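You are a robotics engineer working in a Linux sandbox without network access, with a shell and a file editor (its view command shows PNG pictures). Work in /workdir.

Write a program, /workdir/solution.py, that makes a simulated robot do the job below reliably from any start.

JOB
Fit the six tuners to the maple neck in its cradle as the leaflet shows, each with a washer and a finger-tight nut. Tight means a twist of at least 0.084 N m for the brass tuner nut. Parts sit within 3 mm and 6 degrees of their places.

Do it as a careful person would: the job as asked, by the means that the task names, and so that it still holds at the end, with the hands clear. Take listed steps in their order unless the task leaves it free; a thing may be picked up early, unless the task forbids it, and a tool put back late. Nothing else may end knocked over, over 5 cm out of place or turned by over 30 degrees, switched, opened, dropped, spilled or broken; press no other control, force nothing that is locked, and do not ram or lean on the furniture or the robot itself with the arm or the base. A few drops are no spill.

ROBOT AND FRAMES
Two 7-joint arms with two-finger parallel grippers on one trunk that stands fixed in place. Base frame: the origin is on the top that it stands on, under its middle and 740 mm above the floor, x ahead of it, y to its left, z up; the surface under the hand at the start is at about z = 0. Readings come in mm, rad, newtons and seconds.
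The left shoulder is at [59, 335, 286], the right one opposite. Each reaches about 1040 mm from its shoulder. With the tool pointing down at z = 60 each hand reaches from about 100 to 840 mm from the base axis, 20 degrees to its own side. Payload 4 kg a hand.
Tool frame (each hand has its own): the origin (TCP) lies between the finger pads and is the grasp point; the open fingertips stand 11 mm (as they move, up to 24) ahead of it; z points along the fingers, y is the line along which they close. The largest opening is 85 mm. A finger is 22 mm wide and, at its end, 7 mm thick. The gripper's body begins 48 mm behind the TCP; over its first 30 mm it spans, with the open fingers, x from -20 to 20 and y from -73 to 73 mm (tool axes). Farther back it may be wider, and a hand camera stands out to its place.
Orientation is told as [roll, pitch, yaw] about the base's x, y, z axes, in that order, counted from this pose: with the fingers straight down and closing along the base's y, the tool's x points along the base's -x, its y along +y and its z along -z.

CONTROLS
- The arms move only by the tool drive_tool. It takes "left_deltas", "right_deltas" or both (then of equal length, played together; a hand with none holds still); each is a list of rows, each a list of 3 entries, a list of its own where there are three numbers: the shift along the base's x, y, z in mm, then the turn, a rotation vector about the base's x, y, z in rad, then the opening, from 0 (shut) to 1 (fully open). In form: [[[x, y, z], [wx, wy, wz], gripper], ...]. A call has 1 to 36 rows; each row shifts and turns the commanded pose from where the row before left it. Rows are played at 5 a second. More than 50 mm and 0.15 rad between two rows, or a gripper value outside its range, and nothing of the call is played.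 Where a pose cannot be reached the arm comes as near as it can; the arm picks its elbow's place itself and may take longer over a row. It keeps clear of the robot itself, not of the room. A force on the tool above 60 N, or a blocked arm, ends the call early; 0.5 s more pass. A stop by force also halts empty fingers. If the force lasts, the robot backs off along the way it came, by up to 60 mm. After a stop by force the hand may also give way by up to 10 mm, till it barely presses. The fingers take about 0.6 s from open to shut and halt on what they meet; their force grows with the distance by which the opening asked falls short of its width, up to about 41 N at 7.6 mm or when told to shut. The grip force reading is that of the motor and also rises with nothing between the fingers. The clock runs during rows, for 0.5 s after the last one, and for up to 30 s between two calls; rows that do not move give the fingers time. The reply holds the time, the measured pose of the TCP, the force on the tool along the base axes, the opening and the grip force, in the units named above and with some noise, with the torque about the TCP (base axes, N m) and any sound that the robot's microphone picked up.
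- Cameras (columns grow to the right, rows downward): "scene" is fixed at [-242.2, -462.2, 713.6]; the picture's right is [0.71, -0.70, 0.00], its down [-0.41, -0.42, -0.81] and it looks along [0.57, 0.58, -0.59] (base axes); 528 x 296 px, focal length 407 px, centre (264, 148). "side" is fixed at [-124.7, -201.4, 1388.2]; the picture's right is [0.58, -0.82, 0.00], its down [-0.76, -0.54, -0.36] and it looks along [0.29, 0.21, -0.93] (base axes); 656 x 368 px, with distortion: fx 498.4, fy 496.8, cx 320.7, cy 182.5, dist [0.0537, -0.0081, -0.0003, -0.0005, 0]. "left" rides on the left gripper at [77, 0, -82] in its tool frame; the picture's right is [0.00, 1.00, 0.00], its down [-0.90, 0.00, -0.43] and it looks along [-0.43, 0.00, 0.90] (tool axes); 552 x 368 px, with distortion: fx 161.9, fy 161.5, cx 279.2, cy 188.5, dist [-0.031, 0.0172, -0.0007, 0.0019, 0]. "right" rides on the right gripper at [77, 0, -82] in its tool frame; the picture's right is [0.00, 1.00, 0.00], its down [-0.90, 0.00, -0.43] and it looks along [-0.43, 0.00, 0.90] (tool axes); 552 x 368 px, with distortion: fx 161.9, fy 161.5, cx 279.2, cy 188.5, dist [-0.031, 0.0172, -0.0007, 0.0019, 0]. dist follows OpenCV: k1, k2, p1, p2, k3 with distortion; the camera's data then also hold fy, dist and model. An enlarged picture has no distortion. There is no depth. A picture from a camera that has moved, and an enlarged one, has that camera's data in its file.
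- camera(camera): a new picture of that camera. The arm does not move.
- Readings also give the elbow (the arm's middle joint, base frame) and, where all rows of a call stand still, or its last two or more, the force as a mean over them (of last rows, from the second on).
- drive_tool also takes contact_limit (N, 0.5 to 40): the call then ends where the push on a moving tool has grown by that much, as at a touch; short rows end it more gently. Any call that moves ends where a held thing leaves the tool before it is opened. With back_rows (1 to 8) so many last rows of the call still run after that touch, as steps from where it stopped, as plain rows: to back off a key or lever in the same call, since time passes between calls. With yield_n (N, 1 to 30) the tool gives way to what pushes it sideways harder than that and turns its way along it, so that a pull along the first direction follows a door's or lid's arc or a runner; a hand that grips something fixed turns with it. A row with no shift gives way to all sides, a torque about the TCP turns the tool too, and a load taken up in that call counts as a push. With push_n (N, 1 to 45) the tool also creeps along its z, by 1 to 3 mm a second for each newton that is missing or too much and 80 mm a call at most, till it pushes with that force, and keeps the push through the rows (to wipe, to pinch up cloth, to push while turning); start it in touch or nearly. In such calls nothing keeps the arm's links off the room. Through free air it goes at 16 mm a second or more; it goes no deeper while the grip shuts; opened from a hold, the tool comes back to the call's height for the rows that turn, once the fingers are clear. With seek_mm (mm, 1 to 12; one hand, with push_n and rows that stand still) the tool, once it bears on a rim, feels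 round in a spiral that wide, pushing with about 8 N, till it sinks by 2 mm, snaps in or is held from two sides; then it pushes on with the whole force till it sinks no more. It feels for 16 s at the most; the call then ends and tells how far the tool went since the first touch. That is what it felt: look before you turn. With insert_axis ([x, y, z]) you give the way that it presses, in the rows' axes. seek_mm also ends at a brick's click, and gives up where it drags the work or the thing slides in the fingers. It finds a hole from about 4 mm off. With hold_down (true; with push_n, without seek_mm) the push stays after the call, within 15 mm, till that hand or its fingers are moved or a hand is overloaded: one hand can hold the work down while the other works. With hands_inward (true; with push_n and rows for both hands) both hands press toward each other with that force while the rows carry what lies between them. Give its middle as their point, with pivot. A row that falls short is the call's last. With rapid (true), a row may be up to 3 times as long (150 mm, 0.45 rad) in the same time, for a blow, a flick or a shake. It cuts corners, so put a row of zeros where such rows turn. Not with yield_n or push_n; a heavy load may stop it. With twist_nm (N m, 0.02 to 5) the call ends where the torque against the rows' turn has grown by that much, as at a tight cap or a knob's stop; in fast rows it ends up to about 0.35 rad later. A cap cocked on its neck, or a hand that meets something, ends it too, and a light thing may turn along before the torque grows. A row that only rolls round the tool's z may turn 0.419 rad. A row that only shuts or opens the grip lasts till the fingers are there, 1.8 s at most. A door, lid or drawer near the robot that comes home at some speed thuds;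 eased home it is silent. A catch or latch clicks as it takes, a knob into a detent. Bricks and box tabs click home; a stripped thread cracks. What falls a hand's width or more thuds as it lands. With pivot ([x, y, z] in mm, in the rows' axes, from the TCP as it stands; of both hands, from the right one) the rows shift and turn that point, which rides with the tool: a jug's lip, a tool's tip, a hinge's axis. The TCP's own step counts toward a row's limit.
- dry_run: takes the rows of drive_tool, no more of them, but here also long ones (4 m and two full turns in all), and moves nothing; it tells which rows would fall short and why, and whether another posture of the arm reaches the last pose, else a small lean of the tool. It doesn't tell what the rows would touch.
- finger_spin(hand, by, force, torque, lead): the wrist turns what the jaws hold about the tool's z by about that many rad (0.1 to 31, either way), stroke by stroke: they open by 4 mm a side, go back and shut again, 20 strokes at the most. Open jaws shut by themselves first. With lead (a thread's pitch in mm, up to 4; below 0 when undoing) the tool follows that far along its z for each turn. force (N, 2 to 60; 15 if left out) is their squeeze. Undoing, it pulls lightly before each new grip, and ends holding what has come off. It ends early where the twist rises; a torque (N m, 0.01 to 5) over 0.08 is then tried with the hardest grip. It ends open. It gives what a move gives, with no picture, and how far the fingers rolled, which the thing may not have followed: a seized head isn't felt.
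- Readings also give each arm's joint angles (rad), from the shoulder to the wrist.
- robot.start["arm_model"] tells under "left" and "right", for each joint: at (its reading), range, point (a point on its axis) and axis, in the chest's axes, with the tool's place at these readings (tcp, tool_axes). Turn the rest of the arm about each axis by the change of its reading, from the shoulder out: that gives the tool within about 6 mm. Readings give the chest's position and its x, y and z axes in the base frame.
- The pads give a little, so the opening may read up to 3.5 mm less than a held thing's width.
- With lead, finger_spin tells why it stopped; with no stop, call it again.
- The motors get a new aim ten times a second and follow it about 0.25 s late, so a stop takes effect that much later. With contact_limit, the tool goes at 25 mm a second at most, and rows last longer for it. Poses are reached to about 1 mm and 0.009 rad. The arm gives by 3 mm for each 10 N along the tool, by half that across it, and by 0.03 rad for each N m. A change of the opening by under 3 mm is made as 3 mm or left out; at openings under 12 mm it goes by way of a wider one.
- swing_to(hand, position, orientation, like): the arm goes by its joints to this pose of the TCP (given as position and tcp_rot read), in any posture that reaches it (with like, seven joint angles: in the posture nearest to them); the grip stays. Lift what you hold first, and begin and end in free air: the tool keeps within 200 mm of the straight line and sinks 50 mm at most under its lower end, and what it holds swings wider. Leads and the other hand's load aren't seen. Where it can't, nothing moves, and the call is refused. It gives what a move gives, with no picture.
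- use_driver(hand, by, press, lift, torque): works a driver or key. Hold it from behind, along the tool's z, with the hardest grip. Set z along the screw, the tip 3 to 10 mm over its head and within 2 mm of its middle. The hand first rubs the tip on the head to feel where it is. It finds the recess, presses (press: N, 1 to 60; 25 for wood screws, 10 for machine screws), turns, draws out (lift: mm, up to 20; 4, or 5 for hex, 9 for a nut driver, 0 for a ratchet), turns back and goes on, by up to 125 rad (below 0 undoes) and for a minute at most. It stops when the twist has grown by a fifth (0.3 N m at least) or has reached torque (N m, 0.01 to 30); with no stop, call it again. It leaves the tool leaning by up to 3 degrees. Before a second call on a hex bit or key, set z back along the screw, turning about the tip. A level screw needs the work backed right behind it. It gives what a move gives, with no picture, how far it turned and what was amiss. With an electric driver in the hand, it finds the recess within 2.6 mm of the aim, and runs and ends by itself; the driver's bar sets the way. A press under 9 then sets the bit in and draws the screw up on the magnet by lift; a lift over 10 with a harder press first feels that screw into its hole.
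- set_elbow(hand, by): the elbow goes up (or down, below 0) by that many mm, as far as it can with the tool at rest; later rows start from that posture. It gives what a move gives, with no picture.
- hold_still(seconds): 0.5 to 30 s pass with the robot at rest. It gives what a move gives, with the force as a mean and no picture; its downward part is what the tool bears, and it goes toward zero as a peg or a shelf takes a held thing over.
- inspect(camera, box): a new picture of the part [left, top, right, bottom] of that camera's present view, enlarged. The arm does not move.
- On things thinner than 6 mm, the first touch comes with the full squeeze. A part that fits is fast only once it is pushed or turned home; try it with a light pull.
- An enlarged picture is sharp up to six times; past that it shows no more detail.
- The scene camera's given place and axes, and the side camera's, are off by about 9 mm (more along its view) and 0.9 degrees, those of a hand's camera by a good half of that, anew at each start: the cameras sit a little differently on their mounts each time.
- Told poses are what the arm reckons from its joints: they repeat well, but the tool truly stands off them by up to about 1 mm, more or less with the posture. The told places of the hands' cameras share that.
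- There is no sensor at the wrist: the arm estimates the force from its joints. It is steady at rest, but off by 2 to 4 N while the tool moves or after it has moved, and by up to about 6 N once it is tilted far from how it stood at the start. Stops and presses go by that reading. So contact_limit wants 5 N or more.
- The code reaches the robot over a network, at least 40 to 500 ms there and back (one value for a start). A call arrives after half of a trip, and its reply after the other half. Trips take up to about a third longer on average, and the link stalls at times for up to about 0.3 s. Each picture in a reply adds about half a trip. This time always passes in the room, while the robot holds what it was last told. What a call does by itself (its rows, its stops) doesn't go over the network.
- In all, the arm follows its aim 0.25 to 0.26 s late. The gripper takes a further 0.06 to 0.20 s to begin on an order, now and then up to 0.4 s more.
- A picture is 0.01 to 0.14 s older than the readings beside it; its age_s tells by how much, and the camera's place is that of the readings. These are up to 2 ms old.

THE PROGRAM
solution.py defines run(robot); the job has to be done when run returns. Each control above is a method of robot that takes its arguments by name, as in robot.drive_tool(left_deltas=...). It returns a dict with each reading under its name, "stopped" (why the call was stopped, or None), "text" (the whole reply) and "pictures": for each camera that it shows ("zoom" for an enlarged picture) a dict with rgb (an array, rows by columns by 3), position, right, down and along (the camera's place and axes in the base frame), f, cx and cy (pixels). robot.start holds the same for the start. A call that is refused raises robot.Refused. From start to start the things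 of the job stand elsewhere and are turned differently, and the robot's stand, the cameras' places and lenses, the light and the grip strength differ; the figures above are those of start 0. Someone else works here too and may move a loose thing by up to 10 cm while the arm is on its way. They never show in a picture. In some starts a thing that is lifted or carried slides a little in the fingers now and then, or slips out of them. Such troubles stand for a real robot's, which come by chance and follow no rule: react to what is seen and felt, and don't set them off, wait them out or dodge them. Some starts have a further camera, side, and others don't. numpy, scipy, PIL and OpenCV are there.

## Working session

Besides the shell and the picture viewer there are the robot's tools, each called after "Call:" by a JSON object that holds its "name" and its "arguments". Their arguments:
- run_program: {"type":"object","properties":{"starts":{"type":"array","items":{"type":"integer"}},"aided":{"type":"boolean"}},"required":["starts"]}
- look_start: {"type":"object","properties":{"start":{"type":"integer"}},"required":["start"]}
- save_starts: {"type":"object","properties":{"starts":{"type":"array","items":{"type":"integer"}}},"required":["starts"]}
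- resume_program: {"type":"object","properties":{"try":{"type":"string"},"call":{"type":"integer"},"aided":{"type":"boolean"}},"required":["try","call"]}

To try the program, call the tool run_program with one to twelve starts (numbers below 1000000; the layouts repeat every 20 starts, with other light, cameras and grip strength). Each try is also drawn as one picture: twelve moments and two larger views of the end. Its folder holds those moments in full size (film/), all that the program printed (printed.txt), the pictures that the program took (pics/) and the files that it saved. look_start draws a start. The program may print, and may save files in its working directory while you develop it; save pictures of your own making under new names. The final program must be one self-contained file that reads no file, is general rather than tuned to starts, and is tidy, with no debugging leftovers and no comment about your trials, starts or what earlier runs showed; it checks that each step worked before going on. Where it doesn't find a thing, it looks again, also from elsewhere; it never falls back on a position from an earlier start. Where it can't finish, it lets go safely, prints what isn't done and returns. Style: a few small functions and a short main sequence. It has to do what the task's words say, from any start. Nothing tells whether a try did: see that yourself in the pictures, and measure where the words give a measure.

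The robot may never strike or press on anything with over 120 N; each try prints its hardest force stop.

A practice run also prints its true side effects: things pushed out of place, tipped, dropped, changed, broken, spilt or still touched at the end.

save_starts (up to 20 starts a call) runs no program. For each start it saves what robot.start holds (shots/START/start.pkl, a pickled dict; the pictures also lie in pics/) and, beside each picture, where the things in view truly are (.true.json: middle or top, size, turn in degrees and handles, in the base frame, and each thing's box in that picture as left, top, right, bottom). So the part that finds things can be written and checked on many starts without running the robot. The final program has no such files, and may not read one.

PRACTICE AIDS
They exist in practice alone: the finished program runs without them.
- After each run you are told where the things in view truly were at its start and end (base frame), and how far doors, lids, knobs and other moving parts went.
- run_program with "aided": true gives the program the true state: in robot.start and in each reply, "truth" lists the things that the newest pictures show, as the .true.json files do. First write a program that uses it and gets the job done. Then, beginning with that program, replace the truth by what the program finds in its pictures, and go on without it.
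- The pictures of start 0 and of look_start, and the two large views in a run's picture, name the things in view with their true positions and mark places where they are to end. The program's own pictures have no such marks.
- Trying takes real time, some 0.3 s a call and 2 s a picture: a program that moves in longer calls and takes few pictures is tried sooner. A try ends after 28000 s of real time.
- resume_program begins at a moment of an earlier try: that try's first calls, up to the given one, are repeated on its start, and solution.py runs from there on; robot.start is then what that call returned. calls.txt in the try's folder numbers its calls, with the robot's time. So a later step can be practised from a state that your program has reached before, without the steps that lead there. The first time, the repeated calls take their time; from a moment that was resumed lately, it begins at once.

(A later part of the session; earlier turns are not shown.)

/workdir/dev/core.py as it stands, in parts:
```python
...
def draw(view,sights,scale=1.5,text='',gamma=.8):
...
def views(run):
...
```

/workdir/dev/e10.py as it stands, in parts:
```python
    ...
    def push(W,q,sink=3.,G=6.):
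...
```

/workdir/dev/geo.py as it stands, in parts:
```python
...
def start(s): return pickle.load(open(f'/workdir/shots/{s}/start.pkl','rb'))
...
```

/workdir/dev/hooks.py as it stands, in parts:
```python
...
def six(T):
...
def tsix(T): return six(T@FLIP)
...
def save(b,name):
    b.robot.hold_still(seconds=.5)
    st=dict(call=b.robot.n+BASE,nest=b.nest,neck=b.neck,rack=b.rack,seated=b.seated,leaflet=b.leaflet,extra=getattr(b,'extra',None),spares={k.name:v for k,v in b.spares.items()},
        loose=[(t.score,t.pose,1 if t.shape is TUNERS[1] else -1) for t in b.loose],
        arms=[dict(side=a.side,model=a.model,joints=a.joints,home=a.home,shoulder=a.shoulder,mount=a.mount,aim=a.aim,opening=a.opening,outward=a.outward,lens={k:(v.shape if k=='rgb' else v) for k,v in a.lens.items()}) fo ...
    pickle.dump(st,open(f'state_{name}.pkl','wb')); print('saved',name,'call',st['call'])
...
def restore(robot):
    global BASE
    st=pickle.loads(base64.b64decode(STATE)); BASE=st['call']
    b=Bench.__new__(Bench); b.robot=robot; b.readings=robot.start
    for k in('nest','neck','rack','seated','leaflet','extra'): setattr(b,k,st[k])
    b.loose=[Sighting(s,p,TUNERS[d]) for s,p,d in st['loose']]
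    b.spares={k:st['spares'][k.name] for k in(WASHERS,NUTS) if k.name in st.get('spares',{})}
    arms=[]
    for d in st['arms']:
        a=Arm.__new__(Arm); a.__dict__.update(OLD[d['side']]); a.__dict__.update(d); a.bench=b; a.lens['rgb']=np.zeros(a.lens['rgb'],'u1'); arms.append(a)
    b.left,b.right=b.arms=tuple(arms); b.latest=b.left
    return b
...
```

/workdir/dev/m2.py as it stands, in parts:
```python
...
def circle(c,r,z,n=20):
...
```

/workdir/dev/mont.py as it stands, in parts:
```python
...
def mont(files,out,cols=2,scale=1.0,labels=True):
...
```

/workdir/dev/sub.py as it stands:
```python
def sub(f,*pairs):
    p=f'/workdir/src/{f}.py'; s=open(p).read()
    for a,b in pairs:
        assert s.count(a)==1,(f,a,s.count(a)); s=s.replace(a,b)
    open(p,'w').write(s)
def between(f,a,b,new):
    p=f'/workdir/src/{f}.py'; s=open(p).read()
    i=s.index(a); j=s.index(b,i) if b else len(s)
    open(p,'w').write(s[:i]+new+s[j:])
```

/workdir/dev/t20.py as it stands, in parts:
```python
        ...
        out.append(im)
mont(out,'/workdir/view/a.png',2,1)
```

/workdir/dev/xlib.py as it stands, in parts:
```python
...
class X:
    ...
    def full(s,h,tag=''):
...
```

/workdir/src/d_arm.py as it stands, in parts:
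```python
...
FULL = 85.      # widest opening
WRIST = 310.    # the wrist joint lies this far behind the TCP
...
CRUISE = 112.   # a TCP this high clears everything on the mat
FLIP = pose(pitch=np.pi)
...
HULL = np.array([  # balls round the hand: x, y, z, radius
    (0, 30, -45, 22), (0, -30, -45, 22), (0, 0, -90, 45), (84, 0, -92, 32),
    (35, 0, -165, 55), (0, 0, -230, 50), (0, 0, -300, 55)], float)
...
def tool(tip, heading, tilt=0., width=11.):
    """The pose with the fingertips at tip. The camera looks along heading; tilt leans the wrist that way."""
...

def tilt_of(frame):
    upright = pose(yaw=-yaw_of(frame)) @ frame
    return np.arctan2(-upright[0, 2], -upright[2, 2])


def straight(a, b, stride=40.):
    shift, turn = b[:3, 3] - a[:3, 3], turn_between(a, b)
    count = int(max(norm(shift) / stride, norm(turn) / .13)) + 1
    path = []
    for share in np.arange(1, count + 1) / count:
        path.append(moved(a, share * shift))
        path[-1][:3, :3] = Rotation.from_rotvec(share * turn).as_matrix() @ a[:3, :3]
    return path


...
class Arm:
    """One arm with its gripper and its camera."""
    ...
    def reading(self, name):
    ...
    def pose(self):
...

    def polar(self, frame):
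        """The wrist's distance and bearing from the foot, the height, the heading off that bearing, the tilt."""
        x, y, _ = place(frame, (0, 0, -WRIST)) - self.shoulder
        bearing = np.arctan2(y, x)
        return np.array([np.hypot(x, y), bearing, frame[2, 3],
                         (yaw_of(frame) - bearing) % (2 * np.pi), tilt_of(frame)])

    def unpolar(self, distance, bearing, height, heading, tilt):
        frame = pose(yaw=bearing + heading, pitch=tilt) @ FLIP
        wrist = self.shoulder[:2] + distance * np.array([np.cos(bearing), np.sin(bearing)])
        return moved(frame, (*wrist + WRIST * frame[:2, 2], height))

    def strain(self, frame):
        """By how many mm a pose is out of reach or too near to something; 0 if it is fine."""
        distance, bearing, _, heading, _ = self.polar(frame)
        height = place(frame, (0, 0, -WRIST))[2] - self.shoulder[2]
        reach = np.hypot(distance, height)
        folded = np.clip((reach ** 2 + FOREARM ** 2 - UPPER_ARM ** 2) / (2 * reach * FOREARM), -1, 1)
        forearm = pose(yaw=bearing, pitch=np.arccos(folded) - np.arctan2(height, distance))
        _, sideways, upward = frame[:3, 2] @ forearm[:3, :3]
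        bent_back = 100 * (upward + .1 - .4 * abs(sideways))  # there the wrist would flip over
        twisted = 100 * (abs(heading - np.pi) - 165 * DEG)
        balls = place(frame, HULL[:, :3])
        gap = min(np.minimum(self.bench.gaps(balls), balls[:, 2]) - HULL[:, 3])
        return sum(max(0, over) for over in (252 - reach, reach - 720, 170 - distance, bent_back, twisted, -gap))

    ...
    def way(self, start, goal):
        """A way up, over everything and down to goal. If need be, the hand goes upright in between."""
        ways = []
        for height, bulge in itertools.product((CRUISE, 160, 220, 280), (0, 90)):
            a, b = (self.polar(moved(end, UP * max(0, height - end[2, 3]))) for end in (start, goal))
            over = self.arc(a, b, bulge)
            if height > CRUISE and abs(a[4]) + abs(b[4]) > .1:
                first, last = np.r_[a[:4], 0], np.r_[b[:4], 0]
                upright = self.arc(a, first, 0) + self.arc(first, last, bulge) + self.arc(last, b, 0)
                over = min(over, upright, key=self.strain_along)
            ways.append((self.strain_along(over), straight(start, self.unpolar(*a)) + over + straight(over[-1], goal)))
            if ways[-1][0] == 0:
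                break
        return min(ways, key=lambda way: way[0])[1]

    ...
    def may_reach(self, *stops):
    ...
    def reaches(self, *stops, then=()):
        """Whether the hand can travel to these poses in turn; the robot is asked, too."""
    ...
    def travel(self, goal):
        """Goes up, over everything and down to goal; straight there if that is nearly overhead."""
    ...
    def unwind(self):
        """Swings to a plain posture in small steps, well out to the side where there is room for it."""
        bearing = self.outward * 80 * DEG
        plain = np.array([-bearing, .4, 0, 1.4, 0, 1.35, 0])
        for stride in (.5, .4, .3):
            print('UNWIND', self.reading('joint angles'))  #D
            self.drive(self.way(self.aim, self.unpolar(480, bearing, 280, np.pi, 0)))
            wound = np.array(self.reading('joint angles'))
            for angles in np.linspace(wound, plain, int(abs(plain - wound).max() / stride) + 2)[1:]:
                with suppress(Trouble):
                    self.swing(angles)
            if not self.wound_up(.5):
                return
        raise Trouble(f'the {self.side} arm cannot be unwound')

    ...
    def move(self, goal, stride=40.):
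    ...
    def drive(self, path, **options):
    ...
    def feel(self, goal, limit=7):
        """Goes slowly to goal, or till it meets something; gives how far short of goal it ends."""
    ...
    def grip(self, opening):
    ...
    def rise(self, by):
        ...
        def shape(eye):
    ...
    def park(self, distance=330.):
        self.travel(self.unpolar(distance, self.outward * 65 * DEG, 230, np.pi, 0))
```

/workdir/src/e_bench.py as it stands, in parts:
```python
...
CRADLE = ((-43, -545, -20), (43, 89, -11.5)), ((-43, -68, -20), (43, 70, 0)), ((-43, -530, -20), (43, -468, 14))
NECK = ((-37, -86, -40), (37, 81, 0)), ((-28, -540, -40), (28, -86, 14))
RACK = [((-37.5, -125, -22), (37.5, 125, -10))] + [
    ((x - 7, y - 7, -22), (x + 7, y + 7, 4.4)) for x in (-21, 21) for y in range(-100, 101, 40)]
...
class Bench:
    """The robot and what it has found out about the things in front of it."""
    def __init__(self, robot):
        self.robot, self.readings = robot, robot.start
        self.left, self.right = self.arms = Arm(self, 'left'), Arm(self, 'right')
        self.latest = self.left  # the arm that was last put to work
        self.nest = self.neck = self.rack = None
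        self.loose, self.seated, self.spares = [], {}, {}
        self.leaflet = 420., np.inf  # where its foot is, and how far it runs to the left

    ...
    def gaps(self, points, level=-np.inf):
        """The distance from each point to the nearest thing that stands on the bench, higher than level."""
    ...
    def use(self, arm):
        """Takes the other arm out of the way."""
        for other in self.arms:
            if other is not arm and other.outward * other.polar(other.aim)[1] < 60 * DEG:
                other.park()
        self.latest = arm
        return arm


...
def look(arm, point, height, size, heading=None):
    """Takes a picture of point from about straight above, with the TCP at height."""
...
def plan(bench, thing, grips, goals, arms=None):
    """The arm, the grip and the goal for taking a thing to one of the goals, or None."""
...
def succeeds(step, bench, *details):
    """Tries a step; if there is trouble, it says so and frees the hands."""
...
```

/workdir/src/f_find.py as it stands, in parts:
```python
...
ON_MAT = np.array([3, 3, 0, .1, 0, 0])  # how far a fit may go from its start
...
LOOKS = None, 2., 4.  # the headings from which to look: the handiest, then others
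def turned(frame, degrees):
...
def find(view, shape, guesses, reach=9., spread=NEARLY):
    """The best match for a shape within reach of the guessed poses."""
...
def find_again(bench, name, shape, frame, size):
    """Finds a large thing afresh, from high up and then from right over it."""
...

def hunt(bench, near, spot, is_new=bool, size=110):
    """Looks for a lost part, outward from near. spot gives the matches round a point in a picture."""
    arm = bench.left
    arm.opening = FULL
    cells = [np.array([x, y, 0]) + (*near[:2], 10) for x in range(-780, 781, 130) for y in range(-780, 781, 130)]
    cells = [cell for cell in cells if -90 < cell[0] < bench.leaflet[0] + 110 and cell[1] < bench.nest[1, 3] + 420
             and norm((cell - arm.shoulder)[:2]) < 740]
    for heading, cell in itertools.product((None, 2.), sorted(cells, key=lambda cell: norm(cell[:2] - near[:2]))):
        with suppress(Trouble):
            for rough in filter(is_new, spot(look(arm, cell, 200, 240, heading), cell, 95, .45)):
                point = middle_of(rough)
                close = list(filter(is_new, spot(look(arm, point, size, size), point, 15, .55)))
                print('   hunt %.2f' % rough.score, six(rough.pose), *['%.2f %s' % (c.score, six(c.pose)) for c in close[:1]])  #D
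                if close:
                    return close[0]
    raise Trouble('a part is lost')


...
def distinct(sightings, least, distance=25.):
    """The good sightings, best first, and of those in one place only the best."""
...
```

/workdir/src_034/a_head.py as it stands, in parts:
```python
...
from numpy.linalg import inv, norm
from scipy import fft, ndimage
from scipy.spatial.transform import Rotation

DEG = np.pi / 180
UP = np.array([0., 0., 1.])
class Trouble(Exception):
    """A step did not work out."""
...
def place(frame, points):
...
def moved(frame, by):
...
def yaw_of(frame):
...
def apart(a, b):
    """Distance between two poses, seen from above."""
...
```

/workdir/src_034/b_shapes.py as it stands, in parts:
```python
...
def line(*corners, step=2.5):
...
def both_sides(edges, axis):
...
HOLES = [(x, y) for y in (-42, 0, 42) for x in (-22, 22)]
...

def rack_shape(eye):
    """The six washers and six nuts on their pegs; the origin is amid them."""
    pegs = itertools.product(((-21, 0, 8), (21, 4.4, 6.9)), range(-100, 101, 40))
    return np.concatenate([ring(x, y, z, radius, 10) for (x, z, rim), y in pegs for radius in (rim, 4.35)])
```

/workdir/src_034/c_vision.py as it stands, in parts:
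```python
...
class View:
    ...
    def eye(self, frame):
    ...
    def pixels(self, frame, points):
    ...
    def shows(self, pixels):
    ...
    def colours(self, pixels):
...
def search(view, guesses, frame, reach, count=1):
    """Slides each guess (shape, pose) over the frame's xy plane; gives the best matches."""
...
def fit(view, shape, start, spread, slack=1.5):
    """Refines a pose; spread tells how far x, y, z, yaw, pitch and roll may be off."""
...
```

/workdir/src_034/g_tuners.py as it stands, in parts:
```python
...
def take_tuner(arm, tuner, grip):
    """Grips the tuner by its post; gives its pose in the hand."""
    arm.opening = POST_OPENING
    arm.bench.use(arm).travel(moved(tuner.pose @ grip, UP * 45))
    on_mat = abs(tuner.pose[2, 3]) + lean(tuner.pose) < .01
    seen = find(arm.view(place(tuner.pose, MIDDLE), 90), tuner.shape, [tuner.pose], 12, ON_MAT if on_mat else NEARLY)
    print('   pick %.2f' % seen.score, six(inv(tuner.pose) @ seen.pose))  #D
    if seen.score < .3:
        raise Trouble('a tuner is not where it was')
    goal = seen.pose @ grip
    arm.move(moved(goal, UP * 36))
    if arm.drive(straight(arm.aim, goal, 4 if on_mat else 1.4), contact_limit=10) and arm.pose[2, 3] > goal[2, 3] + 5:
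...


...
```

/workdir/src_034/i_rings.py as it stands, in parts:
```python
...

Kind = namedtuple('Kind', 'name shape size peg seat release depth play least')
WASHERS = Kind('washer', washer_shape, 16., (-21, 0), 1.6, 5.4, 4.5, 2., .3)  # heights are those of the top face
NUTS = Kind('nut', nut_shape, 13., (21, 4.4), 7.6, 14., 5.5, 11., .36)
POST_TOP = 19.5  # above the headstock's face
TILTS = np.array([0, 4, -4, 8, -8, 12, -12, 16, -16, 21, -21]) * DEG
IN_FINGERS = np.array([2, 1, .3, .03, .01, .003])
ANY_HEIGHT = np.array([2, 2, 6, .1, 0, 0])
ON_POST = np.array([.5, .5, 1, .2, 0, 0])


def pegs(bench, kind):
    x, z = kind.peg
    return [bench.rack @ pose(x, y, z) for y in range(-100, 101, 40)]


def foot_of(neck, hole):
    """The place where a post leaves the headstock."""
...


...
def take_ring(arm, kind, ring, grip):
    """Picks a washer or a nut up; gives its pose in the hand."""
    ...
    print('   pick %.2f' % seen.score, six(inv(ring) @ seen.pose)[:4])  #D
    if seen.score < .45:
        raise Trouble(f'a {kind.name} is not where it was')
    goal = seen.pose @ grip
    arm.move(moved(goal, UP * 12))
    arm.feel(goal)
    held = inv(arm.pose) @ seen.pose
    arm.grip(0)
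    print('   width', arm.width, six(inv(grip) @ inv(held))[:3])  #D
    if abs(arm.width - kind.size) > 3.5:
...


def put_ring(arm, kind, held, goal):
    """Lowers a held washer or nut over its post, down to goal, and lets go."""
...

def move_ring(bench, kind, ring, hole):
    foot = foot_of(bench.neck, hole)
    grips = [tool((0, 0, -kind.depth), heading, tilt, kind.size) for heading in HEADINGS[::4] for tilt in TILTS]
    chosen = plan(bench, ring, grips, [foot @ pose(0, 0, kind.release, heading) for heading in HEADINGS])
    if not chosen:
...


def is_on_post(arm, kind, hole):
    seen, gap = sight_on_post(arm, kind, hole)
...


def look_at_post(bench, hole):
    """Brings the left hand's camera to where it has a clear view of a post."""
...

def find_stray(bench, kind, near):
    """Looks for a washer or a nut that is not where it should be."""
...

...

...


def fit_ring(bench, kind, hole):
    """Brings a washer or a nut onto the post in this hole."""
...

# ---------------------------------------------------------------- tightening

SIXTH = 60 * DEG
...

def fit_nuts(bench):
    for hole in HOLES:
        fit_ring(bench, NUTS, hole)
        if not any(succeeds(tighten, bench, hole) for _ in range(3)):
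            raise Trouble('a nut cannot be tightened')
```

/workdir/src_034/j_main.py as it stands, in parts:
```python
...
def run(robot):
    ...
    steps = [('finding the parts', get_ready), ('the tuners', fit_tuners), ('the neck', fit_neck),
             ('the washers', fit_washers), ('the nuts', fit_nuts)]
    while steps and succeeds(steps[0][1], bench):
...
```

```bash
cd /workdir; cat runs/035_start2/log.txt | grep -v '^#' | cut -c1-170
```

```text
[298.51 639.84   1.6 ]
0 0 0 [(30, 0)] z 2.0 2.0 F 3.9 [-0.2, -1.3, 4.0] hand [29.9  0.2] washer [13.13 -0.69]
0 0 0 [(0, -30)] z 2.1 2.0 F 4.5 [-0.9, -2.1, 3.3] hand [  0.4 -29.9] washer [ -0.45 -16.86]
12 20 0 [(50, 0)] z 2.4 2.2 F 5.8 [0.2, 0.5, 2.3] hand [49.2 -0.1] washer [48.44 -1.95]
12 20 0 [(0, 50)] z 1.5 1.1 F 2.8 [0.3, 2.1, 4.1] hand [ 0.1 49.8] washer [ 1.36 47.47]
12 20 0 [(0, -50)] z 1.3 1.2 F 5.8 [0.0, -2.5, 5.8] hand [ -0.1 -48.9] washer [  1.54 -49.08]
12 20 0 [(-50, 0)] z 1.0 1.0 F 6.0 [-4.1, 0.1, 8.7] hand [-49.5   0.6] washer [-42.62  -0.38]
0 20 -20 [(40, 40)] z 0.6 0.6 F 4.2 [0.9, 2.1, 5.1] hand [15.3 13.8] washer [13.83 12.65]
0 20 -20 [(-40, -40)] z 1.0 0.9 F 4.1 [-1.7, -0.3, 4.8] hand [-38.8 -38.5] washer [-36.53 -37.64]
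0 20 -20 [(40, -40)] z 1.2 1.1 F 4.7 [0.8, -1.1, 4.1] hand [ 39.9 -38.8] washer [ 39.31 -40.88]
0 20 -20 [(-40, 40)] z 0.4 0.4 F 5.2 [-1.1, 1.3, 5.3] hand [-39.6  40.8] washer [-37.01  39.04]
0 12 -12 [(40, 40)] z 1.2 1.0 F 4.6 [1.4, 0.5, 3.9] hand [39.5 40.4] washer [38.75 38.8 ]
0 12 -12 [(-40, -40)] z 0.9 0.7 F 5.3 [-2.5, -0.7, 6.2] hand [-39.4 -39.4] washer [-35.29 -36.63]
```

```bash
cd /workdir/dev; cat > t23.py <<'EOF'
from core import *
out=[]
for r in ('028_start0','028_start2','034_start11','028_start7'):
    V=[v for v in views(r) if v.n<60 and v.camera[2,3]>300]
    xs=np.arange(-300,600,2.); ys=np.arange(1150,-300,-2.)
    P=np.stack(np.meshgrid(xs,ys,0.),-1)[:,:,0]
    best=np.full(P.shape[:2],1e9); im=np.zeros(P.shape[:2]+(3,),'u1')
    for v in V:
        px=v.pixels(np.eye(4),P); d=norm(P[...,:2]-v.camera[:2,3],axis=2); ok=v.shows(px)&(d<best)&(place(inv(v.camera),P)[...,2]>10)
        im[ok]=np.clip(np.exp(v.colours(px))-20,0,255)[ok]; best[ok]=d[ok]
    im=np.ascontiguousarray(im[...,::-1])
    for y in (330,-330): cv2.circle(im,(180,(1150-y)//2),29,(0,0,255))
    cv2.circle(im,(130,575),29,(0,0,255))
    cv2.putText(im,r,(3,14),0,.5,(0,255,255)); out.append(im)
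mont(out,'/workdir/view/a.png',4,1)
EOF
python3 t23.py
```

```text
(no output)
```

View /workdir/view/a.png

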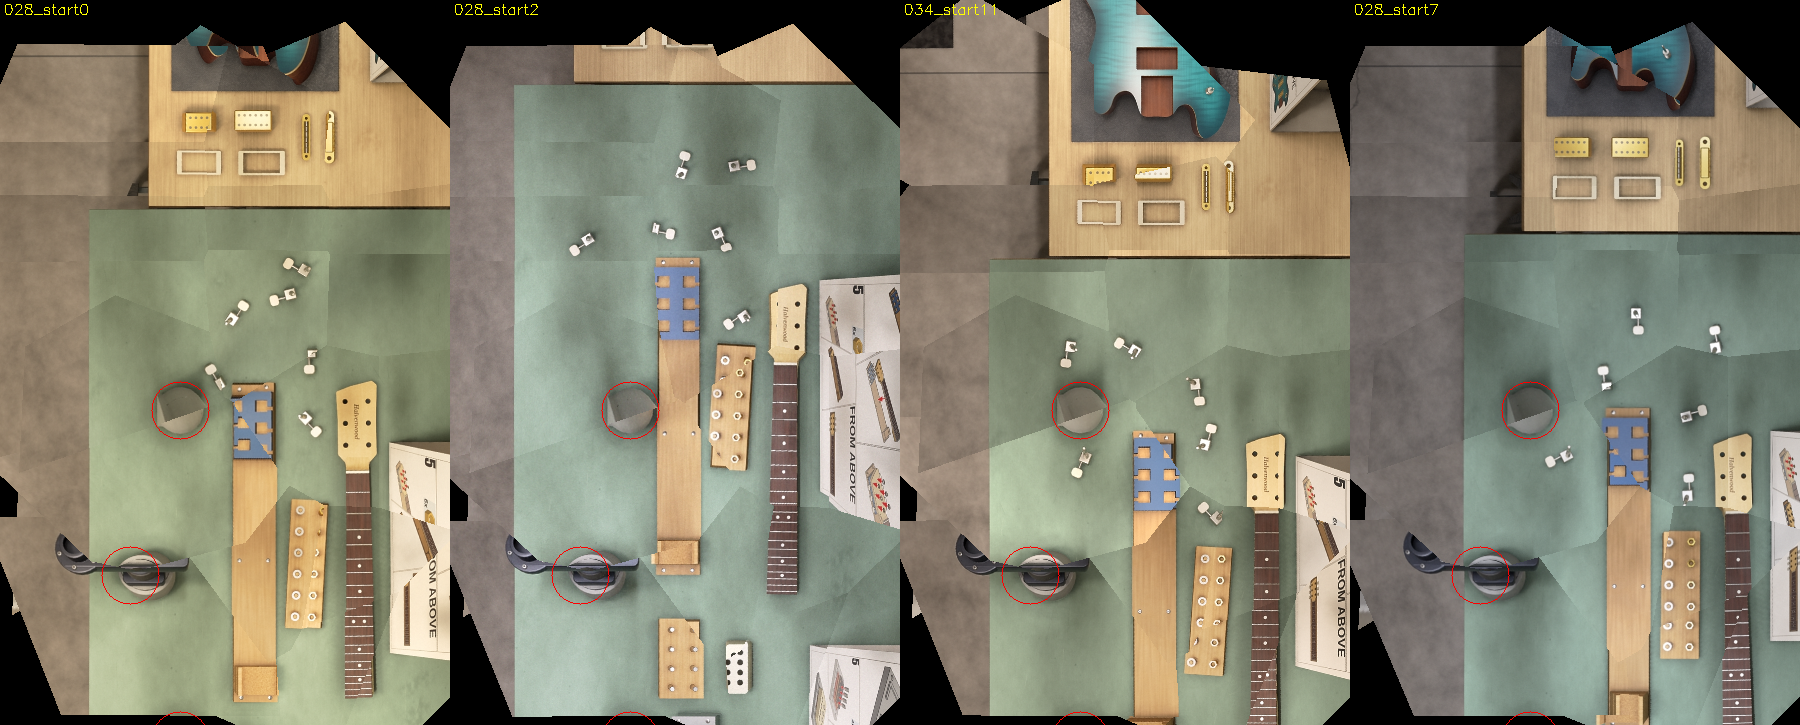

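View /workdir/start0/pics/000_side.png

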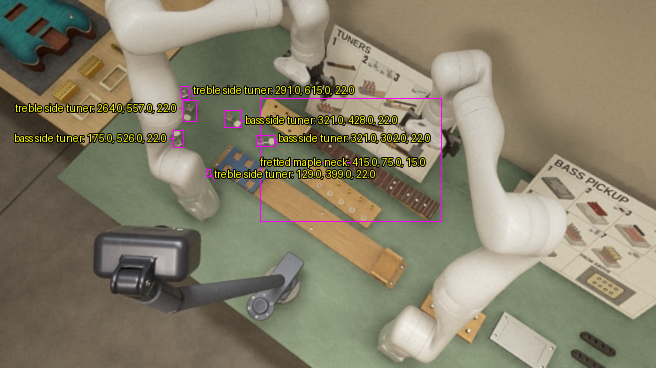

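```bash
cd /workdir
cat > /tmp/p3.py <<'EOF'
import sys,os; sys.path.insert(0,'/workdir/dev')
from sub import *
sub('a_head',("from scipy import fft, ndimage\n","from scipy import fft, ndimage\nfrom scipy.sparse.csgraph import dijkstra\nfrom scipy.spatial import KDTree\n"))
between('d_arm',"def tilt_of(","def straight(",'''def tilt_of(frame):
    return np.arcsin(frame[2, 0])


''')
between('d_arm',"    def polar(","    def strain(",'''    def polar(self, frame):
        """The wrist's distance and bearing from the foot, the height, the heading off that bearing, tilt and roll."""
        x, y, _ = place(frame, (0, 0, -WRIST)) - self.shoulder
        bearing, heading = np.arctan2(y, x), np.arctan2(-frame[1, 0], -frame[0, 0])
        return np.array([np.hypot(x, y), bearing, frame[2, 3], (heading - bearing) % (2 * np.pi),
                         tilt_of(frame), np.arctan2(frame[2, 1], -frame[2, 2])])

    def unpolar(self, distance, bearing, height, heading=np.pi, tilt=0., roll=0.):
        frame = pose(0, 0, 0, bearing + heading, tilt, roll) @ FLIP
        wrist = self.shoulder[:2] + distance * np.array([np.cos(bearing), np.sin(bearing)])
        return moved(frame, (*wrist + WRIST * frame[:2, 2], height))

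''')
sub('d_arm',("distance, bearing, _, heading, _ = self.polar(frame)","distance, bearing, _, heading, *_ = self.polar(frame)"),
("if height > CRUISE and abs(a[4]) + abs(b[4]) > .1:","if height > CRUISE and norm([a[4:], b[4:]]) > .1:"),
("first, last = np.r_[a[:4], 0], np.r_[b[:4], 0]","first, last = np.r_[a[:4], 0, 0], np.r_[b[:4], 0, 0]"),
("self.unpolar(480, bearing, 280, np.pi, 0)","self.unpolar(480, bearing, 280)"),
("65 * DEG, 230, np.pi, 0)","65 * DEG, 230)"))
sub('b_shapes',("def rack_shape(eye):",'''def edge_shape(eye):
    """A straight edge along y, on either side of a washer."""
    return both_sides(line((0, 10, 0), (0, 32, 0), step=1.5), 1)


def rack_shape(eye):'''))
s=open('/workdir/src/i_rings.py').read()
i=s.index("\n# ---------------------------------------------------------------- tightening")
open('/workdir/src/k_tighten.py','w').write('\n'+s[i:]); open('/workdir/src/i_rings.py','w').write(s[:i].rstrip('\n')+'\n')
os.rename('/workdir/src/j_main.py','/workdir/src/m_main.py')
EOF
python3 /tmp/p3.py; grep -n "" dev/scores.py | head -20 | cut -c1-200; cat runs/034_start*/log.txt | grep TRUTH | grep -c her; grep TRUTH runs/034_start3/log.txt
```

```text
1:import sys,glob,re,collections,numpy as np
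2:for f in sorted(glob.glob(f'/workdir/runs/{sys.argv[1]}*/log.txt'),key=lambda f:int(re.findall(r'start(\d+)',f)[0])):
3:    S=collections.defaultdict(list); ph=''
4:    for l in open(f):
5:        m=re.match(r'(tuner|washer|nut|neck|restand) ',l)
6:        if m: ph=m.group(1)[:2]
7:        for name,v in re.findall(r'(pick|in hand|nest|set|washer on post|nut on post|neck near|neck) (0\.\d\d)',l):
8:            S[(ph+'.' if name in('pick','in hand','set') else '')+name.replace(' on post','P').replace('in hand','hand')].append(float(v))
9:    print(re.findall(r'start(\d+)',f)[0],' '.join(f'{k} {100*min(v):.0f}-{100*max(v):.0f}' for k,v in S.items()))
60
TRUTH her [339.0, 164.0, 1.0] 0 [ 82. -83.]
TRUTH her [276.0, 265.0, 40.0] 0 [19. 18.]
TRUTH her [360.0, 16.0, 13.0] 180 [ 103. -231.]
TRUTH her [345.0, -21.0, 14.0] 10 [  88. -268.]
TRUTH her [347.0, -14.0, 13.0] 180 [  90. -261.]
TRUTH her [257.0, 158.0, 55.0] 0 [ -0. -89.]
TRUTH nut [306.0, 259.0, 7.0] 61 [49. 12.]
TRUTH nut [378.0, 137.0, 7.0] 90 [ 121. -110.]
TRUTH nut [413.0, 23.0, 7.0] 90 [ 156. -224.]
```

```bash
cd /workdir; cat > /tmp/p4.py <<'EOF'
import sys,os; sys.path.insert(0,'/workdir/dev')
from sub import *
between('i_rings',"Kind = namedtuple(","IN_FINGERS =",'''POST_TOP = 19.5  # above the headstock's face
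TILTS = np.array([0, 4, -4, 8, -8, 12, -12, 16, -16, 21, -21]) * DEG
Kind = namedtuple('Kind', 'name shape size thickness peg seat release play least grips')  # heights are the top face's
WASHERS = Kind('washer', washer_shape, size=16., thickness=1.6, peg=-21, seat=1.6, release=5.4, play=2., least=.3,
               grips=[tool((0, 0, -4.5), heading, tilt, 16) for heading in HEADINGS[::4] for tilt in TILTS])
NUTS = Kind('nut', nut_shape, size=13., thickness=6., peg=21, seat=7.6, release=14., play=11., least=.36,
            grips=[tool((0, 0, -5.5), heading, tilt, 13) for heading in HEADINGS[::4] for tilt in TILTS])
JUTTING = WASHERS._replace(  # a washer that juts over an edge; its x points inward
    release=9.5, grips=[pose(-6, 0, -1.6, 0, tilt) @ tool((-11, 0, -6.4), heading, 0, 16)
                        for tilt in TILTS if tilt > -.1 for heading in (np.pi, 0)])
''')
between('i_rings',"def pegs(","def foot_of(",'''def pegs(bench, kind):
    return [bench.rack @ pose(kind.peg, y, kind.thickness - WASHERS.thickness) for y in range(-100, 101, 40)]


''')
sub('i_rings',("ANY_HEIGHT = np.array([2, 2, 6, .1, 0, 0])\n",""),
("    if seen.score < .45:\n        raise Trouble(f'a {kind.name} is not where","    if seen.score < .3:\n        raise Trouble(f'a {kind.name} is not where"),
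("    arm.feel(goal)\n    held","    arm.feel(goal)\n    if kind is JUTTING:\n        arm.feel(moved(goal, 8 * ring[:3, 0]), 5)\n    held"),
("""    grips = [tool((0, 0, -kind.depth), heading, tilt, kind.size) for heading in HEADINGS[::4] for tilt in TILTS]
    chosen = plan(bench, ring, grips,""","""    chosen = plan(bench, ring, kind.grips,"""))
between('i_rings',"def find_stray(",None,'''def fit_rings(bench, kind):
    """Brings a washer, or a nut, onto each post."""
    bare, spares = list(HOLES), pegs(bench, kind)

    def fit_next(bench):
        how, ring = (kind, spares.pop(0)) if len(spares) >= len(bare) else recover(bench, kind, spares)
        move_ring(bench, how, ring, bare[0])
        bare.pop(0)

    for _ in range(14):
        if not succeeds(fit_next, bench):
            bare = [hole for hole in bare if not is_on_post(look_at_post(bench, hole), kind, hole)]
        if not bare:
            return
    raise Trouble(f'a {kind.name} cannot be brought onto its post')


def fit_washers(bench):
    bench.rack = find_again(bench, 'rack', rack_shape, bench.rack, 330)
    fit_rings(bench, WASHERS)
''')
open('/workdir/src/j_strays.py','w').write('''

# ---------------------------------------------------------------- dropped washers and nuts
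# A flat washer is too thin to be pinched, so it is first dragged till it juts over an edge.

Top = namedtuple('Top', 'pose half')  # a level rectangle: its middle, and half its width and length
ANY_HEIGHT = np.array([2, 2, 6, .1, 0, 0])
ACROSS = np.array([2, 0, 0, .02, 0, 0])
FINGERS = np.array([(-4, 0, 15, 8), (4, 0, 15, 8), (-4, 0, 4, 8), (4, 0, 4, 8), (0, 0, -10, 14)], float)  # as HULL
HOOKS = [pose(0, 0, 0, heading, 17 * DEG, -17 * DEG * side) @ tool((-9.5, -5 * side, 0), 0, 0, 0)
         for heading in HEADINGS for side in (1, -1)]  # one corner of the shut fingers is in a hole at the origin


def find_stray(bench, kind, spares):
    """Looks for a washer or a nut that is not where it should be."""
    known = spares + [foot_of(bench.neck, hole) for hole in HOLES] + ([] if kind is NUTS else pegs(bench, NUTS))

    def spot(view, point, reach, least):
        levels = [pose(*point[:2], z) for z in (4, 19, 42)]
        found = [fit(view, kind.shape, match.pose, ANY_HEIGHT) for level in levels
                 for match in search(view, [(kind.shape, guess) for guess in turned(level, range(0, 60, 10))], level, reach, 8)]
        return distinct(found, least + .1, 12)

    return hunt(bench, bench.mishap, spot, lambda seen: all(apart(seen.pose, ring) > 9 for ring in known), 90).pose


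def top_under(bench, point):
    """The top of the neck or of the board that a thing at point lies on, or None."""
    for frame, (low, high) in zip((bench.neck, bench.neck, bench.rack, bench.nest), (*NECK, RACK[0], CRADLE[0])):
        top = Top(frame @ pose(*np.add(low, high)[:2] / 2, high[2]), np.subtract(high, low)[:2] / 2)
        if (abs(place(inv(top.pose), point)[:2]) < top.half).all():
            return top


def find_table(bench):
    """The part of the table that belongs to this job, from its near edge on."""
    guess = pose(*bench.left.shoulder[:2] + (-170, 220))
    bench.left.opening = FULL
    for heading in LOOKS:
        view = look(bench.left, guess[:3, 3], 200, 330, heading)
        edge = find(view, long_edge_shape, turned(guess, range(-6, 7, 2)), 110, ACROSS)
        print('   table %.2f' % edge.score, six(edge.pose))  #D
        if edge.score > .7:
            return Top(edge.pose @ pose(400, (bench.nest - edge.pose)[1, 3] - 70), np.array([400, 490]))
    raise Trouble('the edge of the table is not to be seen')


def ledges_of(bench, top):
    """Places on a top's long edges where a jutting washer can be gripped; x points inward."""
    width, length = top.half
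    ledges = [side @ pose(-width, y) for side in turned(top.pose, (0, 180)) for y in np.arange(20 - length, length - 19, 8)]
    return [ledge for ledge in ledges
            if bench.gaps(place(ledge, [(-12, -15, 0), (-12, 15, 0)]), top.pose[2, 3] - 7).min() > 11.5
            and any(arm.may_reach(ledge @ grip) for arm in bench.arms for grip in JUTTING.grips[:2])]


def route_to_edge(bench, top, start, ledges):
    """Points along a roomy way over a top, from start to just short of a ledge; and that ledge."""
    ticks = [np.linspace(9 - half, half - 9, int(half / 2)) for half in top.half]
    cells = KDTree(place(top.pose, list(itertools.product(*ticks, [0]))))
    toll = 1 + (30 / np.maximum(bench.gaps(cells.data + UP, top.pose[2, 3] + 2) - 5, .5)) ** 2
    graph = cells.sparse_distance_matrix(cells, 9.5, output_type='coo_matrix')
    graph.data *= toll[graph.row] + toll[graph.col]
    ends = cells.query([ledge[:3, 3] for ledge in ledges])[1]
    _, onward, _ = dijkstra(graph, indices=ends, min_only=True, return_predecessors=True)
    route = [cells.query(start)[1]]
    while onward[route[-1]] >= 0:
        route.append(onward[route[-1]])
    return np.array([start, *cells.data[route[1:]]]), ledges[list(ends).index(route[-1])]


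def hook_for(bench, route, hooks):
    """The arm and the hook that can follow a route the farthest, and that part of the route."""
    options = []
    for arm, hook in itertools.product(bench.arms, hooks):
        balls = route[:, None] + place(hook, FINGERS[:, :3])
        room = (bench.gaps(balls.reshape(-1, 3), route[0, 2] + 2).reshape(len(route), -1) - FINGERS[:, 3]).min(1)
        steps = next((i for i, point in enumerate(route) if room[i] < -1 or not arm.may_reach(moved(hook, point))), len(route))
        if steps > 1:
            options.append((-steps - min(room[:steps].min(), 9) / 10, arm, hook, route[:steps]))
    for _, arm, hook, part in sorted(options, key=lambda option: option[0]):
        if arm.reaches(moved(hook, part[0]), then=[moved(hook, point) for point in part[1:]]):
            print('   hook', arm.side, tsix(hook)[3:], len(part), len(route), part[-1])  #D
            return arm, hook, part
    raise Trouble('a washer is out of reach')


def sight_flat(arm, hook, point):
    """Looks at a flat washer near point from over its hook; gives the picture and where the washer is."""
    arm.opening = 40
    arm.bench.use(arm).travel(moved(hook, point + UP * 38))
    view = arm.view(point, 90)
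    seen = find(view, washer_shape, [pose(*point + UP * WASHERS.thickness)], 12, ON_MAT)
    print('   flat %.2f' % seen.score, seen.pose[:3, 3] - point)  #D
    if seen.score < .3:
        raise Trouble('a washer is not where it was')
    return view, seen.pose[:3, 3] - UP * WASHERS.thickness


def drag(arm, hook, route):
    """Hooks the washer at the start of a route and draws it along; gives where it ends."""
    arm.grip(0)
    arm.move(moved(hook, route[0] + UP * 8))
    arm.feel(moved(hook, route[0] - UP * 4), 5)
    lift = UP * ((arm.pose - moved(hook, route[0]))[2, 3] - 1)
    arm.drive([moved(hook, point + lift) for point in route], contact_limit=15)
    end = arm.bench.mishap = np.r_[(arm.pose - hook)[:2, 3], route[0, 2]]
    print('   dragged', lift[2], end - route[-1], arm.reading('force'))  #D
    arm.rise(38)
    return end


def jut_out(bench, point, ledge):
    """Draws a washer that is near a ledge on, till its middle is just inside the edge; gives its pose."""
    outward = -ledge[:3, 0]
    hooks = [hook for hook in HOOKS if -hook[:3, 2] @ outward > .25]
    arm, hook, _ = hook_for(bench, np.array([point, point + outward * place(inv(ledge), point)[0]]), hooks)
    for margin in (2.4, 1.8, 1.2, .8, .5, .5):
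        view, point = sight_flat(arm, hook, point)
        edge = find(view, edge_shape, [ledge @ pose(0, place(inv(ledge), point)[1])], 6, ACROSS)
        inside = place(inv(edge.pose), point)[0]
        print('   edge %.2f inside %.1f' % (edge.score, inside), six(inv(ledge) @ edge.pose))  #D
        if inside < 3.3:
            return moved(edge.pose, point + UP * WASHERS.thickness - edge.pose[:3, 3])
        point = drag(arm, hook, np.linspace(point, point + outward * (inside - margin), 8))
    raise Trouble('a washer does not get to an edge')


def bring_to_edge(bench, point):
    top = top_under(bench, point) or find_table(bench)
    point, ledges = np.r_[point[:2], top.pose[2, 3]], ledges_of(bench, top)
    for _ in range(16 if ledges else 0):
        route, ledge = route_to_edge(bench, top, point, ledges)
        if len(route) < 3:
            return jut_out(bench, point, ledge)
        arm, hook, route = hook_for(bench, route, HOOKS)
        _, route[0] = sight_flat(arm, hook, point)
        _, point = sight_flat(arm, hook, drag(arm, hook, route))
    raise Trouble('a washer does not get to an edge')


def recover(bench, kind, spares):
    """Finds a lost washer or nut and makes it ready to be gripped; gives how to grip it, and its pose."""
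    ring = find_stray(bench, kind, spares)
    for peg in pegs(bench, kind):
        if apart(ring, peg) < 3:
            return kind, moved(ring, (peg - ring)[:3, 3])
    if kind is WASHERS:
        return JUTTING, bring_to_edge(bench, ring[:3, 3])
    top = top_under(bench, ring[:3, 3])
    return kind, moved(ring, UP * ((top.pose[2, 3] if top else 0) + kind.thickness - ring[2, 3]))
''')
sub('b_shapes',("def rack_shape(eye):",'''def long_edge_shape(eye):
    return line((0, -60, 0), (0, 60, 0))


def rack_shape(eye):'''))
between('k_tighten',"def fit_nuts(",None,'''def fit_nuts(bench):
    fit_rings(bench, NUTS)


def tighten_nuts(bench):
    for hole in HOLES:
        if not any(succeeds(tighten, bench, hole) for _ in range(3)):
            raise Trouble('a nut cannot be tightened')
''')
sub('m_main',("('the nuts', fit_nuts)]","('the nuts', fit_nuts), ('tightening the nuts', tighten_nuts)]"))
sub('e_bench',("        self.latest = self.left  # the arm that was last put to work\n","        self.mishap = None  # near where a lost part was last\n"),
("self.loose, self.seated, self.spares = [], {}, {}","self.loose, self.seated = [], {}"),
("        self.latest = arm\n",""))
EOF
python3 /tmp/p4.py; grep -n "latest\|mishap\|spares" src/*.py | cut -c1-150
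```

```text
src/e_bench.py:21:        self.mishap = None  # near where a lost part was last
src/g_tuners.py:206:            count_tuners(bench, bench.latest.aim[:3, 3])
src/i_rings.py:122:    bare, spares = list(HOLES), pegs(bench, kind)
src/i_rings.py:125:        how, ring = (kind, spares.pop(0)) if len(spares) >= len(bare) else recover(bench, kind, spares)
src/j_strays.py:14:def find_stray(bench, kind, spares):
src/j_strays.py:16:    known = spares + [foot_of(bench.neck, hole) for hole in HOLES] + ([] if kind is NUTS else pegs(bench, NUTS))
src/j_strays.py:24:    return hunt(bench, bench.mishap, spot, lambda seen: all(apart(seen.pose, ring) > 9 for ring in known), 90).pose
src/j_strays.py:107:    end = arm.bench.mishap = np.r_[(arm.pose - hook)[:2, 3], route[0, 2]]
src/j_strays.py:142:def recover(bench, kind, spares):
src/j_strays.py:144:    ring = find_stray(bench, kind, spares)
```

```bash
cd /workdir; cat > /tmp/p5.py <<'EOF'
import sys,os; sys.path.insert(0,'/workdir/dev')
from sub import *
sub('e_bench',("        self.mishap = None  # near where a lost part was last\n","        self.latest = self.left  # the arm that was last put to work\n"),
("                other.park()\n","                other.park()\n        self.latest = arm\n"))
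between('i_rings',"def move_ring(","def is_on_post(",'''def fit_ring(bench, kind, ring, hole):
    kind, ring = make_ready(bench, kind, ring)
    foot = foot_of(bench.neck, hole)
    chosen = plan(bench, ring, kind.grips, [foot @ pose(0, 0, kind.release, heading) for heading in HEADINGS])
    if not chosen:
        raise Trouble(f'a {kind.name} is out of reach')
    arm, grip, goal = chosen
    print(kind.name, hole, arm.side, tsix(grip)[3:5], six(goal)[:4], bench.robot.n, bench.readings['t'])  #D
    put_ring(arm, kind, take_ring(arm, kind, ring, grip), goal)
    if not is_on_post(arm, kind, hole):
        raise Trouble(f'a {kind.name} is not to be seen on its post')


''')
between('i_rings',"def fit_rings(","def fit_washers(",'''def fit_rings(bench, kind):
    """Brings a washer, or a nut, onto each post."""
    bare, spares = list(HOLES), pegs(bench, kind)
    for _ in range(14):
        if succeeds(fit_ring, bench, kind, spares.pop(0), bare[0]):
            bare.pop(0)
        else:
            near = bench.latest.aim[:3, 3]
            bare = [hole for hole in bare if not is_on_post(look_at_post(bench, hole), kind, hole)]
            if len(spares) < len(bare):
                spares.insert(0, find_stray(bench, kind, near, spares))
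        if not bare:
            return
    raise Trouble(f'a {kind.name} cannot be brought onto its post')


''')
sub('j_strays',("def find_stray(bench, kind, spares):","def find_stray(bench, kind, near, spares):"),("hunt(bench, bench.mishap,","hunt(bench, near,"),
("end = arm.bench.mishap = ","end = "),
('''def recover(bench, kind, spares):
    """Finds a lost washer or nut and makes it ready to be gripped; gives how to grip it, and its pose."""
    ring = find_stray(bench, kind, spares)
''','''def make_ready(bench, kind, ring):
    """Sees to it that a washer or a nut can be gripped; gives how, and its pose."""
'''))
s=open('/workdir/dev/hooks.py').read()
s=s.replace(",spares={k.name:v for k,v in b.spares.items()}","").replace("    b.spares={k:st['spares'][k.name] for k in(WASHERS,NUTS) if k.name in st.get('spares',{})}\n","")
open('/workdir/dev/hooks.py','w').write(s)
EOF
python3 /tmp/p5.py; cat > dev/off.py <<'EOF'
from core import *
import re
class R: start=pickle.load(open('/workdir/shots/0/start.pkl','rb')); Refused=Exception
Arm.rehearse=lambda self,ways: True
Bench.use=lambda self,arm: arm
def bench_of(f):
    st=pickle.load(open(f,'rb')); b=Bench(R); b.nest,b.neck,b.rack,b.leaflet,b.seated=st['nest'],st['neck'],st['rack'],st['leaflet'],st['seated']
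    for a in b.arms: a.aim=a.unpolar(330,a.outward*65*DEG,230)
    return b,st
def truths(run,kind):
    return [(np.array(eval(re.search(r'\[.*?\]',l).group())),int(l.split(']')[1].split()[0])) for l in open(f'/workdir/runs/{run}/log.txt') if l.startswith('TRUTH '+kind)]
RUNS=[f.split('/')[3] for f in sorted(glob.glob('/workdir/runs/034_start*/state_dropped.pkl'))]
EOF
cat > dev/t24.py <<'EOF'
from off import *
import io,contextlib
EDGE={}
for run in RUNS:
    b,st=bench_of(f'/workdir/runs/{run}/state_dropped.pkl')
    V=[v for v in views(run) if v.n<60 and v.camera[2,3]>300]; g=pose(-111,555)
    v=min(V,key=lambda v:apart(v.camera,g)); e=find(v,long_edge_shape,turned(g,range(-6,7,2)),110,ACROSS)
    table=Top(e.pose@pose(400,(b.nest-e.pose)[1,3]-70),np.array([400,490])); out=['%s edge %.2f %d %.1f:'%(run[9:],e.score,e.pose[0,3],yaw_of(e.pose)/DEG)]
    for p,tilt in truths(run,'her'):
        if 8<tilt<172: out.append('tilted'); continue
        t=time.time(); top=top_under(b,p) or table; lev=top.pose[2,3]; s='%d'%lev
        if abs(lev+1-p[2])>3: out.append('z%d/%d'%(p[2],lev)); continue
        point=np.r_[p[:2],lev]; L=ledges_of(b,top); legs=''
        try:
          with contextlib.redirect_stdout(io.StringIO()):
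            for k in range(16):
                route,ledge=route_to_edge(b,top,point,L)
                if len(route)<3:
                    o=-ledge[:3,0]; arm,h,_=hook_for(b,np.array([point,point+o*place(inv(ledge),point)[0]]),[h for h in HOOKS if -h[:3,2]@o>.25]); legs+='+'+arm.side[0]; break
                arm,h,route=hook_for(b,route,HOOKS); point=route[-1]; legs+=arm.side[0]
        except Trouble: legs+='FAIL'+str(place(inv(b.nest),point)[:2].round())
        out.append(s+legs)
    print(*out,flush=True)
EOF
cd dev; time python3 t24.py 2>&1 | cut -c1-220
```

```text
Traceback (most recent call last):
  File "/workdir/dev/t24.py", line 20, in <module>
    arm,h,route=hook_for(b,route,HOOKS); point=route[-1]; legs+=arm.side[0]
                ~~~~~~~~^^^^^^^^^^^^^^^
  File "solution", line 1473, in hook_for
NameError: name 'tsix' is not defined. Did you mean: 'six'?
real	0m1.459s
user	0m1.175s
sys	0m0.332s
```

```bash
cd /workdir/dev; echo "def tsix(T): return six(T@FLIP)" >> core.py; time python3 t24.py 2>&1 | cut -c1-220
```

```text
0 edge 0.73 -122 0.2: 0l+l 39r+l 0ll+l 39FAIL[-9. 43.] 0ll+l 0FAIL[-58. -38.]
10 edge 0.79 -172 0.2: 11FAIL[  68. -118.] 0FAIL[ 54. -45.] 11l+l z9/54 tilted 11l+l
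12 edge 0.78 -122 0.1: 39+l 0ll+l tilted z9/53 11l+l 0ll+l
14 edge 0.91 -173 0.0: z21/11 0l+l 39+l 11+r 0l+l 11l+r
15 edge 0.80 -72 -0.3: 0l+l 40l+l 0FAIL[55. 38.] 0l+l 0l+l 11l+r
16 edge 0.92 -173 -0.2: 0l+l 40l+l 11l+l 0ll+l 40FAIL[ 28. -53.] 0l+l
18 edge 0.26 -122 -0.0: 40l+l 0l+l 0l+l 40FAIL[-26.  34.] tilted 40FAIL[-20. -40.]
3 edge 0.83 -72 -0.1: 0l+l 39r+l 11l+l tilted 11l+l 53l+l
8 edge 0.81 -123 -0.2: 0ll+l 0ll+l tilted 0ll+l 39FAIL[ 22. -41.] 0ll+l
9 edge 0.74 -123 0.1: 39+l 0FAIL[-61.  60.] 11+r 0ll+l 0ll+l 0ll+l
real	0m41.959s
user	0m38.604s
sys	0m2.576s
```

```bash
cd /workdir/dev; cat > t25.py <<'EOF'
from off import *
out=[]
for run in ('034_start18','034_start0','034_start9'):
    V=[v for v in views(run) if v.n<60 and v.camera[2,3]>300]; g=pose(-111,555)
    v=min(V,key=lambda v:apart(v.camera,g)); e=find(v,long_edge_shape,turned(g,range(-6,7,2)),110,ACROSS)
    out.append(draw(v,[e],1.,run))
    print(run,[round(s.score,2) for s in search(v,[(long_edge_shape,x) for x in turned(g,range(-6,7,2))],g,110,400) if abs(s.pose[0,3]-e.pose[0,3])>8][:3],search(v,[(long_edge_shape,x) for x in turned(g,range(-6,7,2))],g,110)[0].score)
mont(out,'/workdir/view/a.png',3,1)
for run,p in (('034_start0',(-9,43)),('034_start16',(28,-53)),('034_start10',(68,-118))):
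    b,st=bench_of(f'/workdir/runs/{run}/state_dropped.pkl'); P=place(b.nest,(*p,0)); top=top_under(b,P); P[2]=top.pose[2,3]
    route,ledge=route_to_edge(b,top,P,ledges_of(b,top)); print(run,place(inv(top.pose),route)[:,:2].round().tolist())
    for arm in b.arms:
        r=[(round(min(b.gaps(P+place(h,FINGERS[:,:3]),P[2]+2)-FINGERS[:,3]),1),round(arm.strain(moved(h,P))),round(min(b.gaps(route[1]+place(h,FINGERS[:,:3]),P[2]+2)-FINGERS[:,3]),1)) for h in HOOKS]
        print(arm.side,[tuple(map(float,x)) for x in sorted(r,key=lambda x:x[1]-x[0])[:6]])
EOF
python3 t25.py 2>&1 | cut -c1-250
```

```text
034_start18 [np.float64(0.06), np.float64(0.05), np.float64(0.05)] 0.44063740968704224
034_start0 [np.float64(0.06), np.float64(0.06), np.float64(0.06)] 0.6641078591346741
034_start9 [np.float64(0.06), np.float64(0.06), np.float64(0.06)] 0.6293500661849976
034_start0 [[-10.0, 43.0], [-5.0, 41.0], [-2.0, 37.0], [-2.0, 30.0], [2.0, 26.0], [5.0, 22.0], [8.0, 22.0], [15.0, 22.0], [21.0, 22.0], [28.0, 22.0]]
left [(-4.2, 0.0, 0.4), (-5.1, 0.0, -0.8), (-5.9, 0.0, -2.2), (-4.2, 2.0, 0.4), (-6.9, 0.0, -3.5), (-7.9, 0.0, -4.4)]
right [(-1.8, 0.0, 2.7), (-1.9, 0.0, 2.7), (-2.1, 0.0, 2.3), (-2.7, 0.0, 1.8), (-3.5, 0.0, 1.0), (-4.2, 0.0, 0.4)]
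034_start16 [[27.0, -53.0], [28.0, -56.0]]
left [(-2.1, 0.0, 0.9), (-2.4, 0.0, 0.6), (-2.4, 0.0, 0.5), (-2.5, 0.0, 0.4), (-2.7, 0.0, 0.3), (-2.7, 0.0, 0.2)]
right [(-5.6, 39.0, -2.4), (-5.8, 41.0, -2.7), (-8.0, 39.0, -8.0), (-8.0, 40.0, -8.0), (-5.2, 46.0, -1.9), (-8.0, 47.0, -6.3)]
034_start10 [[-36.0, 105.0], [-28.0, 108.0], [-28.0, 116.0], [-22.0, 116.0], [-18.0, 116.0], [-15.0, 116.0], [-8.0, 116.0], [-5.0, 116.0], [-2.0, 112.0], [-2.0, 105.0], [-2.0, 97.0], [-2.0, 93.0], [2.0, 86.0], [5.0, 82.0], [8.0, 82.0], [15.0, 82.0], 
left [(1.8, 0.0, -5.1), (1.6, 0.0, -5.4), (1.6, 0.0, -4.6), (1.5, 0.0, -5.8), (1.5, 0.0, -3.3), (1.5, 0.0, -4.3)]
right [(0.9, 0.0, -3.3), (0.7, 0.0, -3.3), (-0.6, 0.0, -3.3), (0.1, 1.0, -3.3), (-2.7, 0.0, -3.5), (-4.9, 0.0, -3.8)]
```

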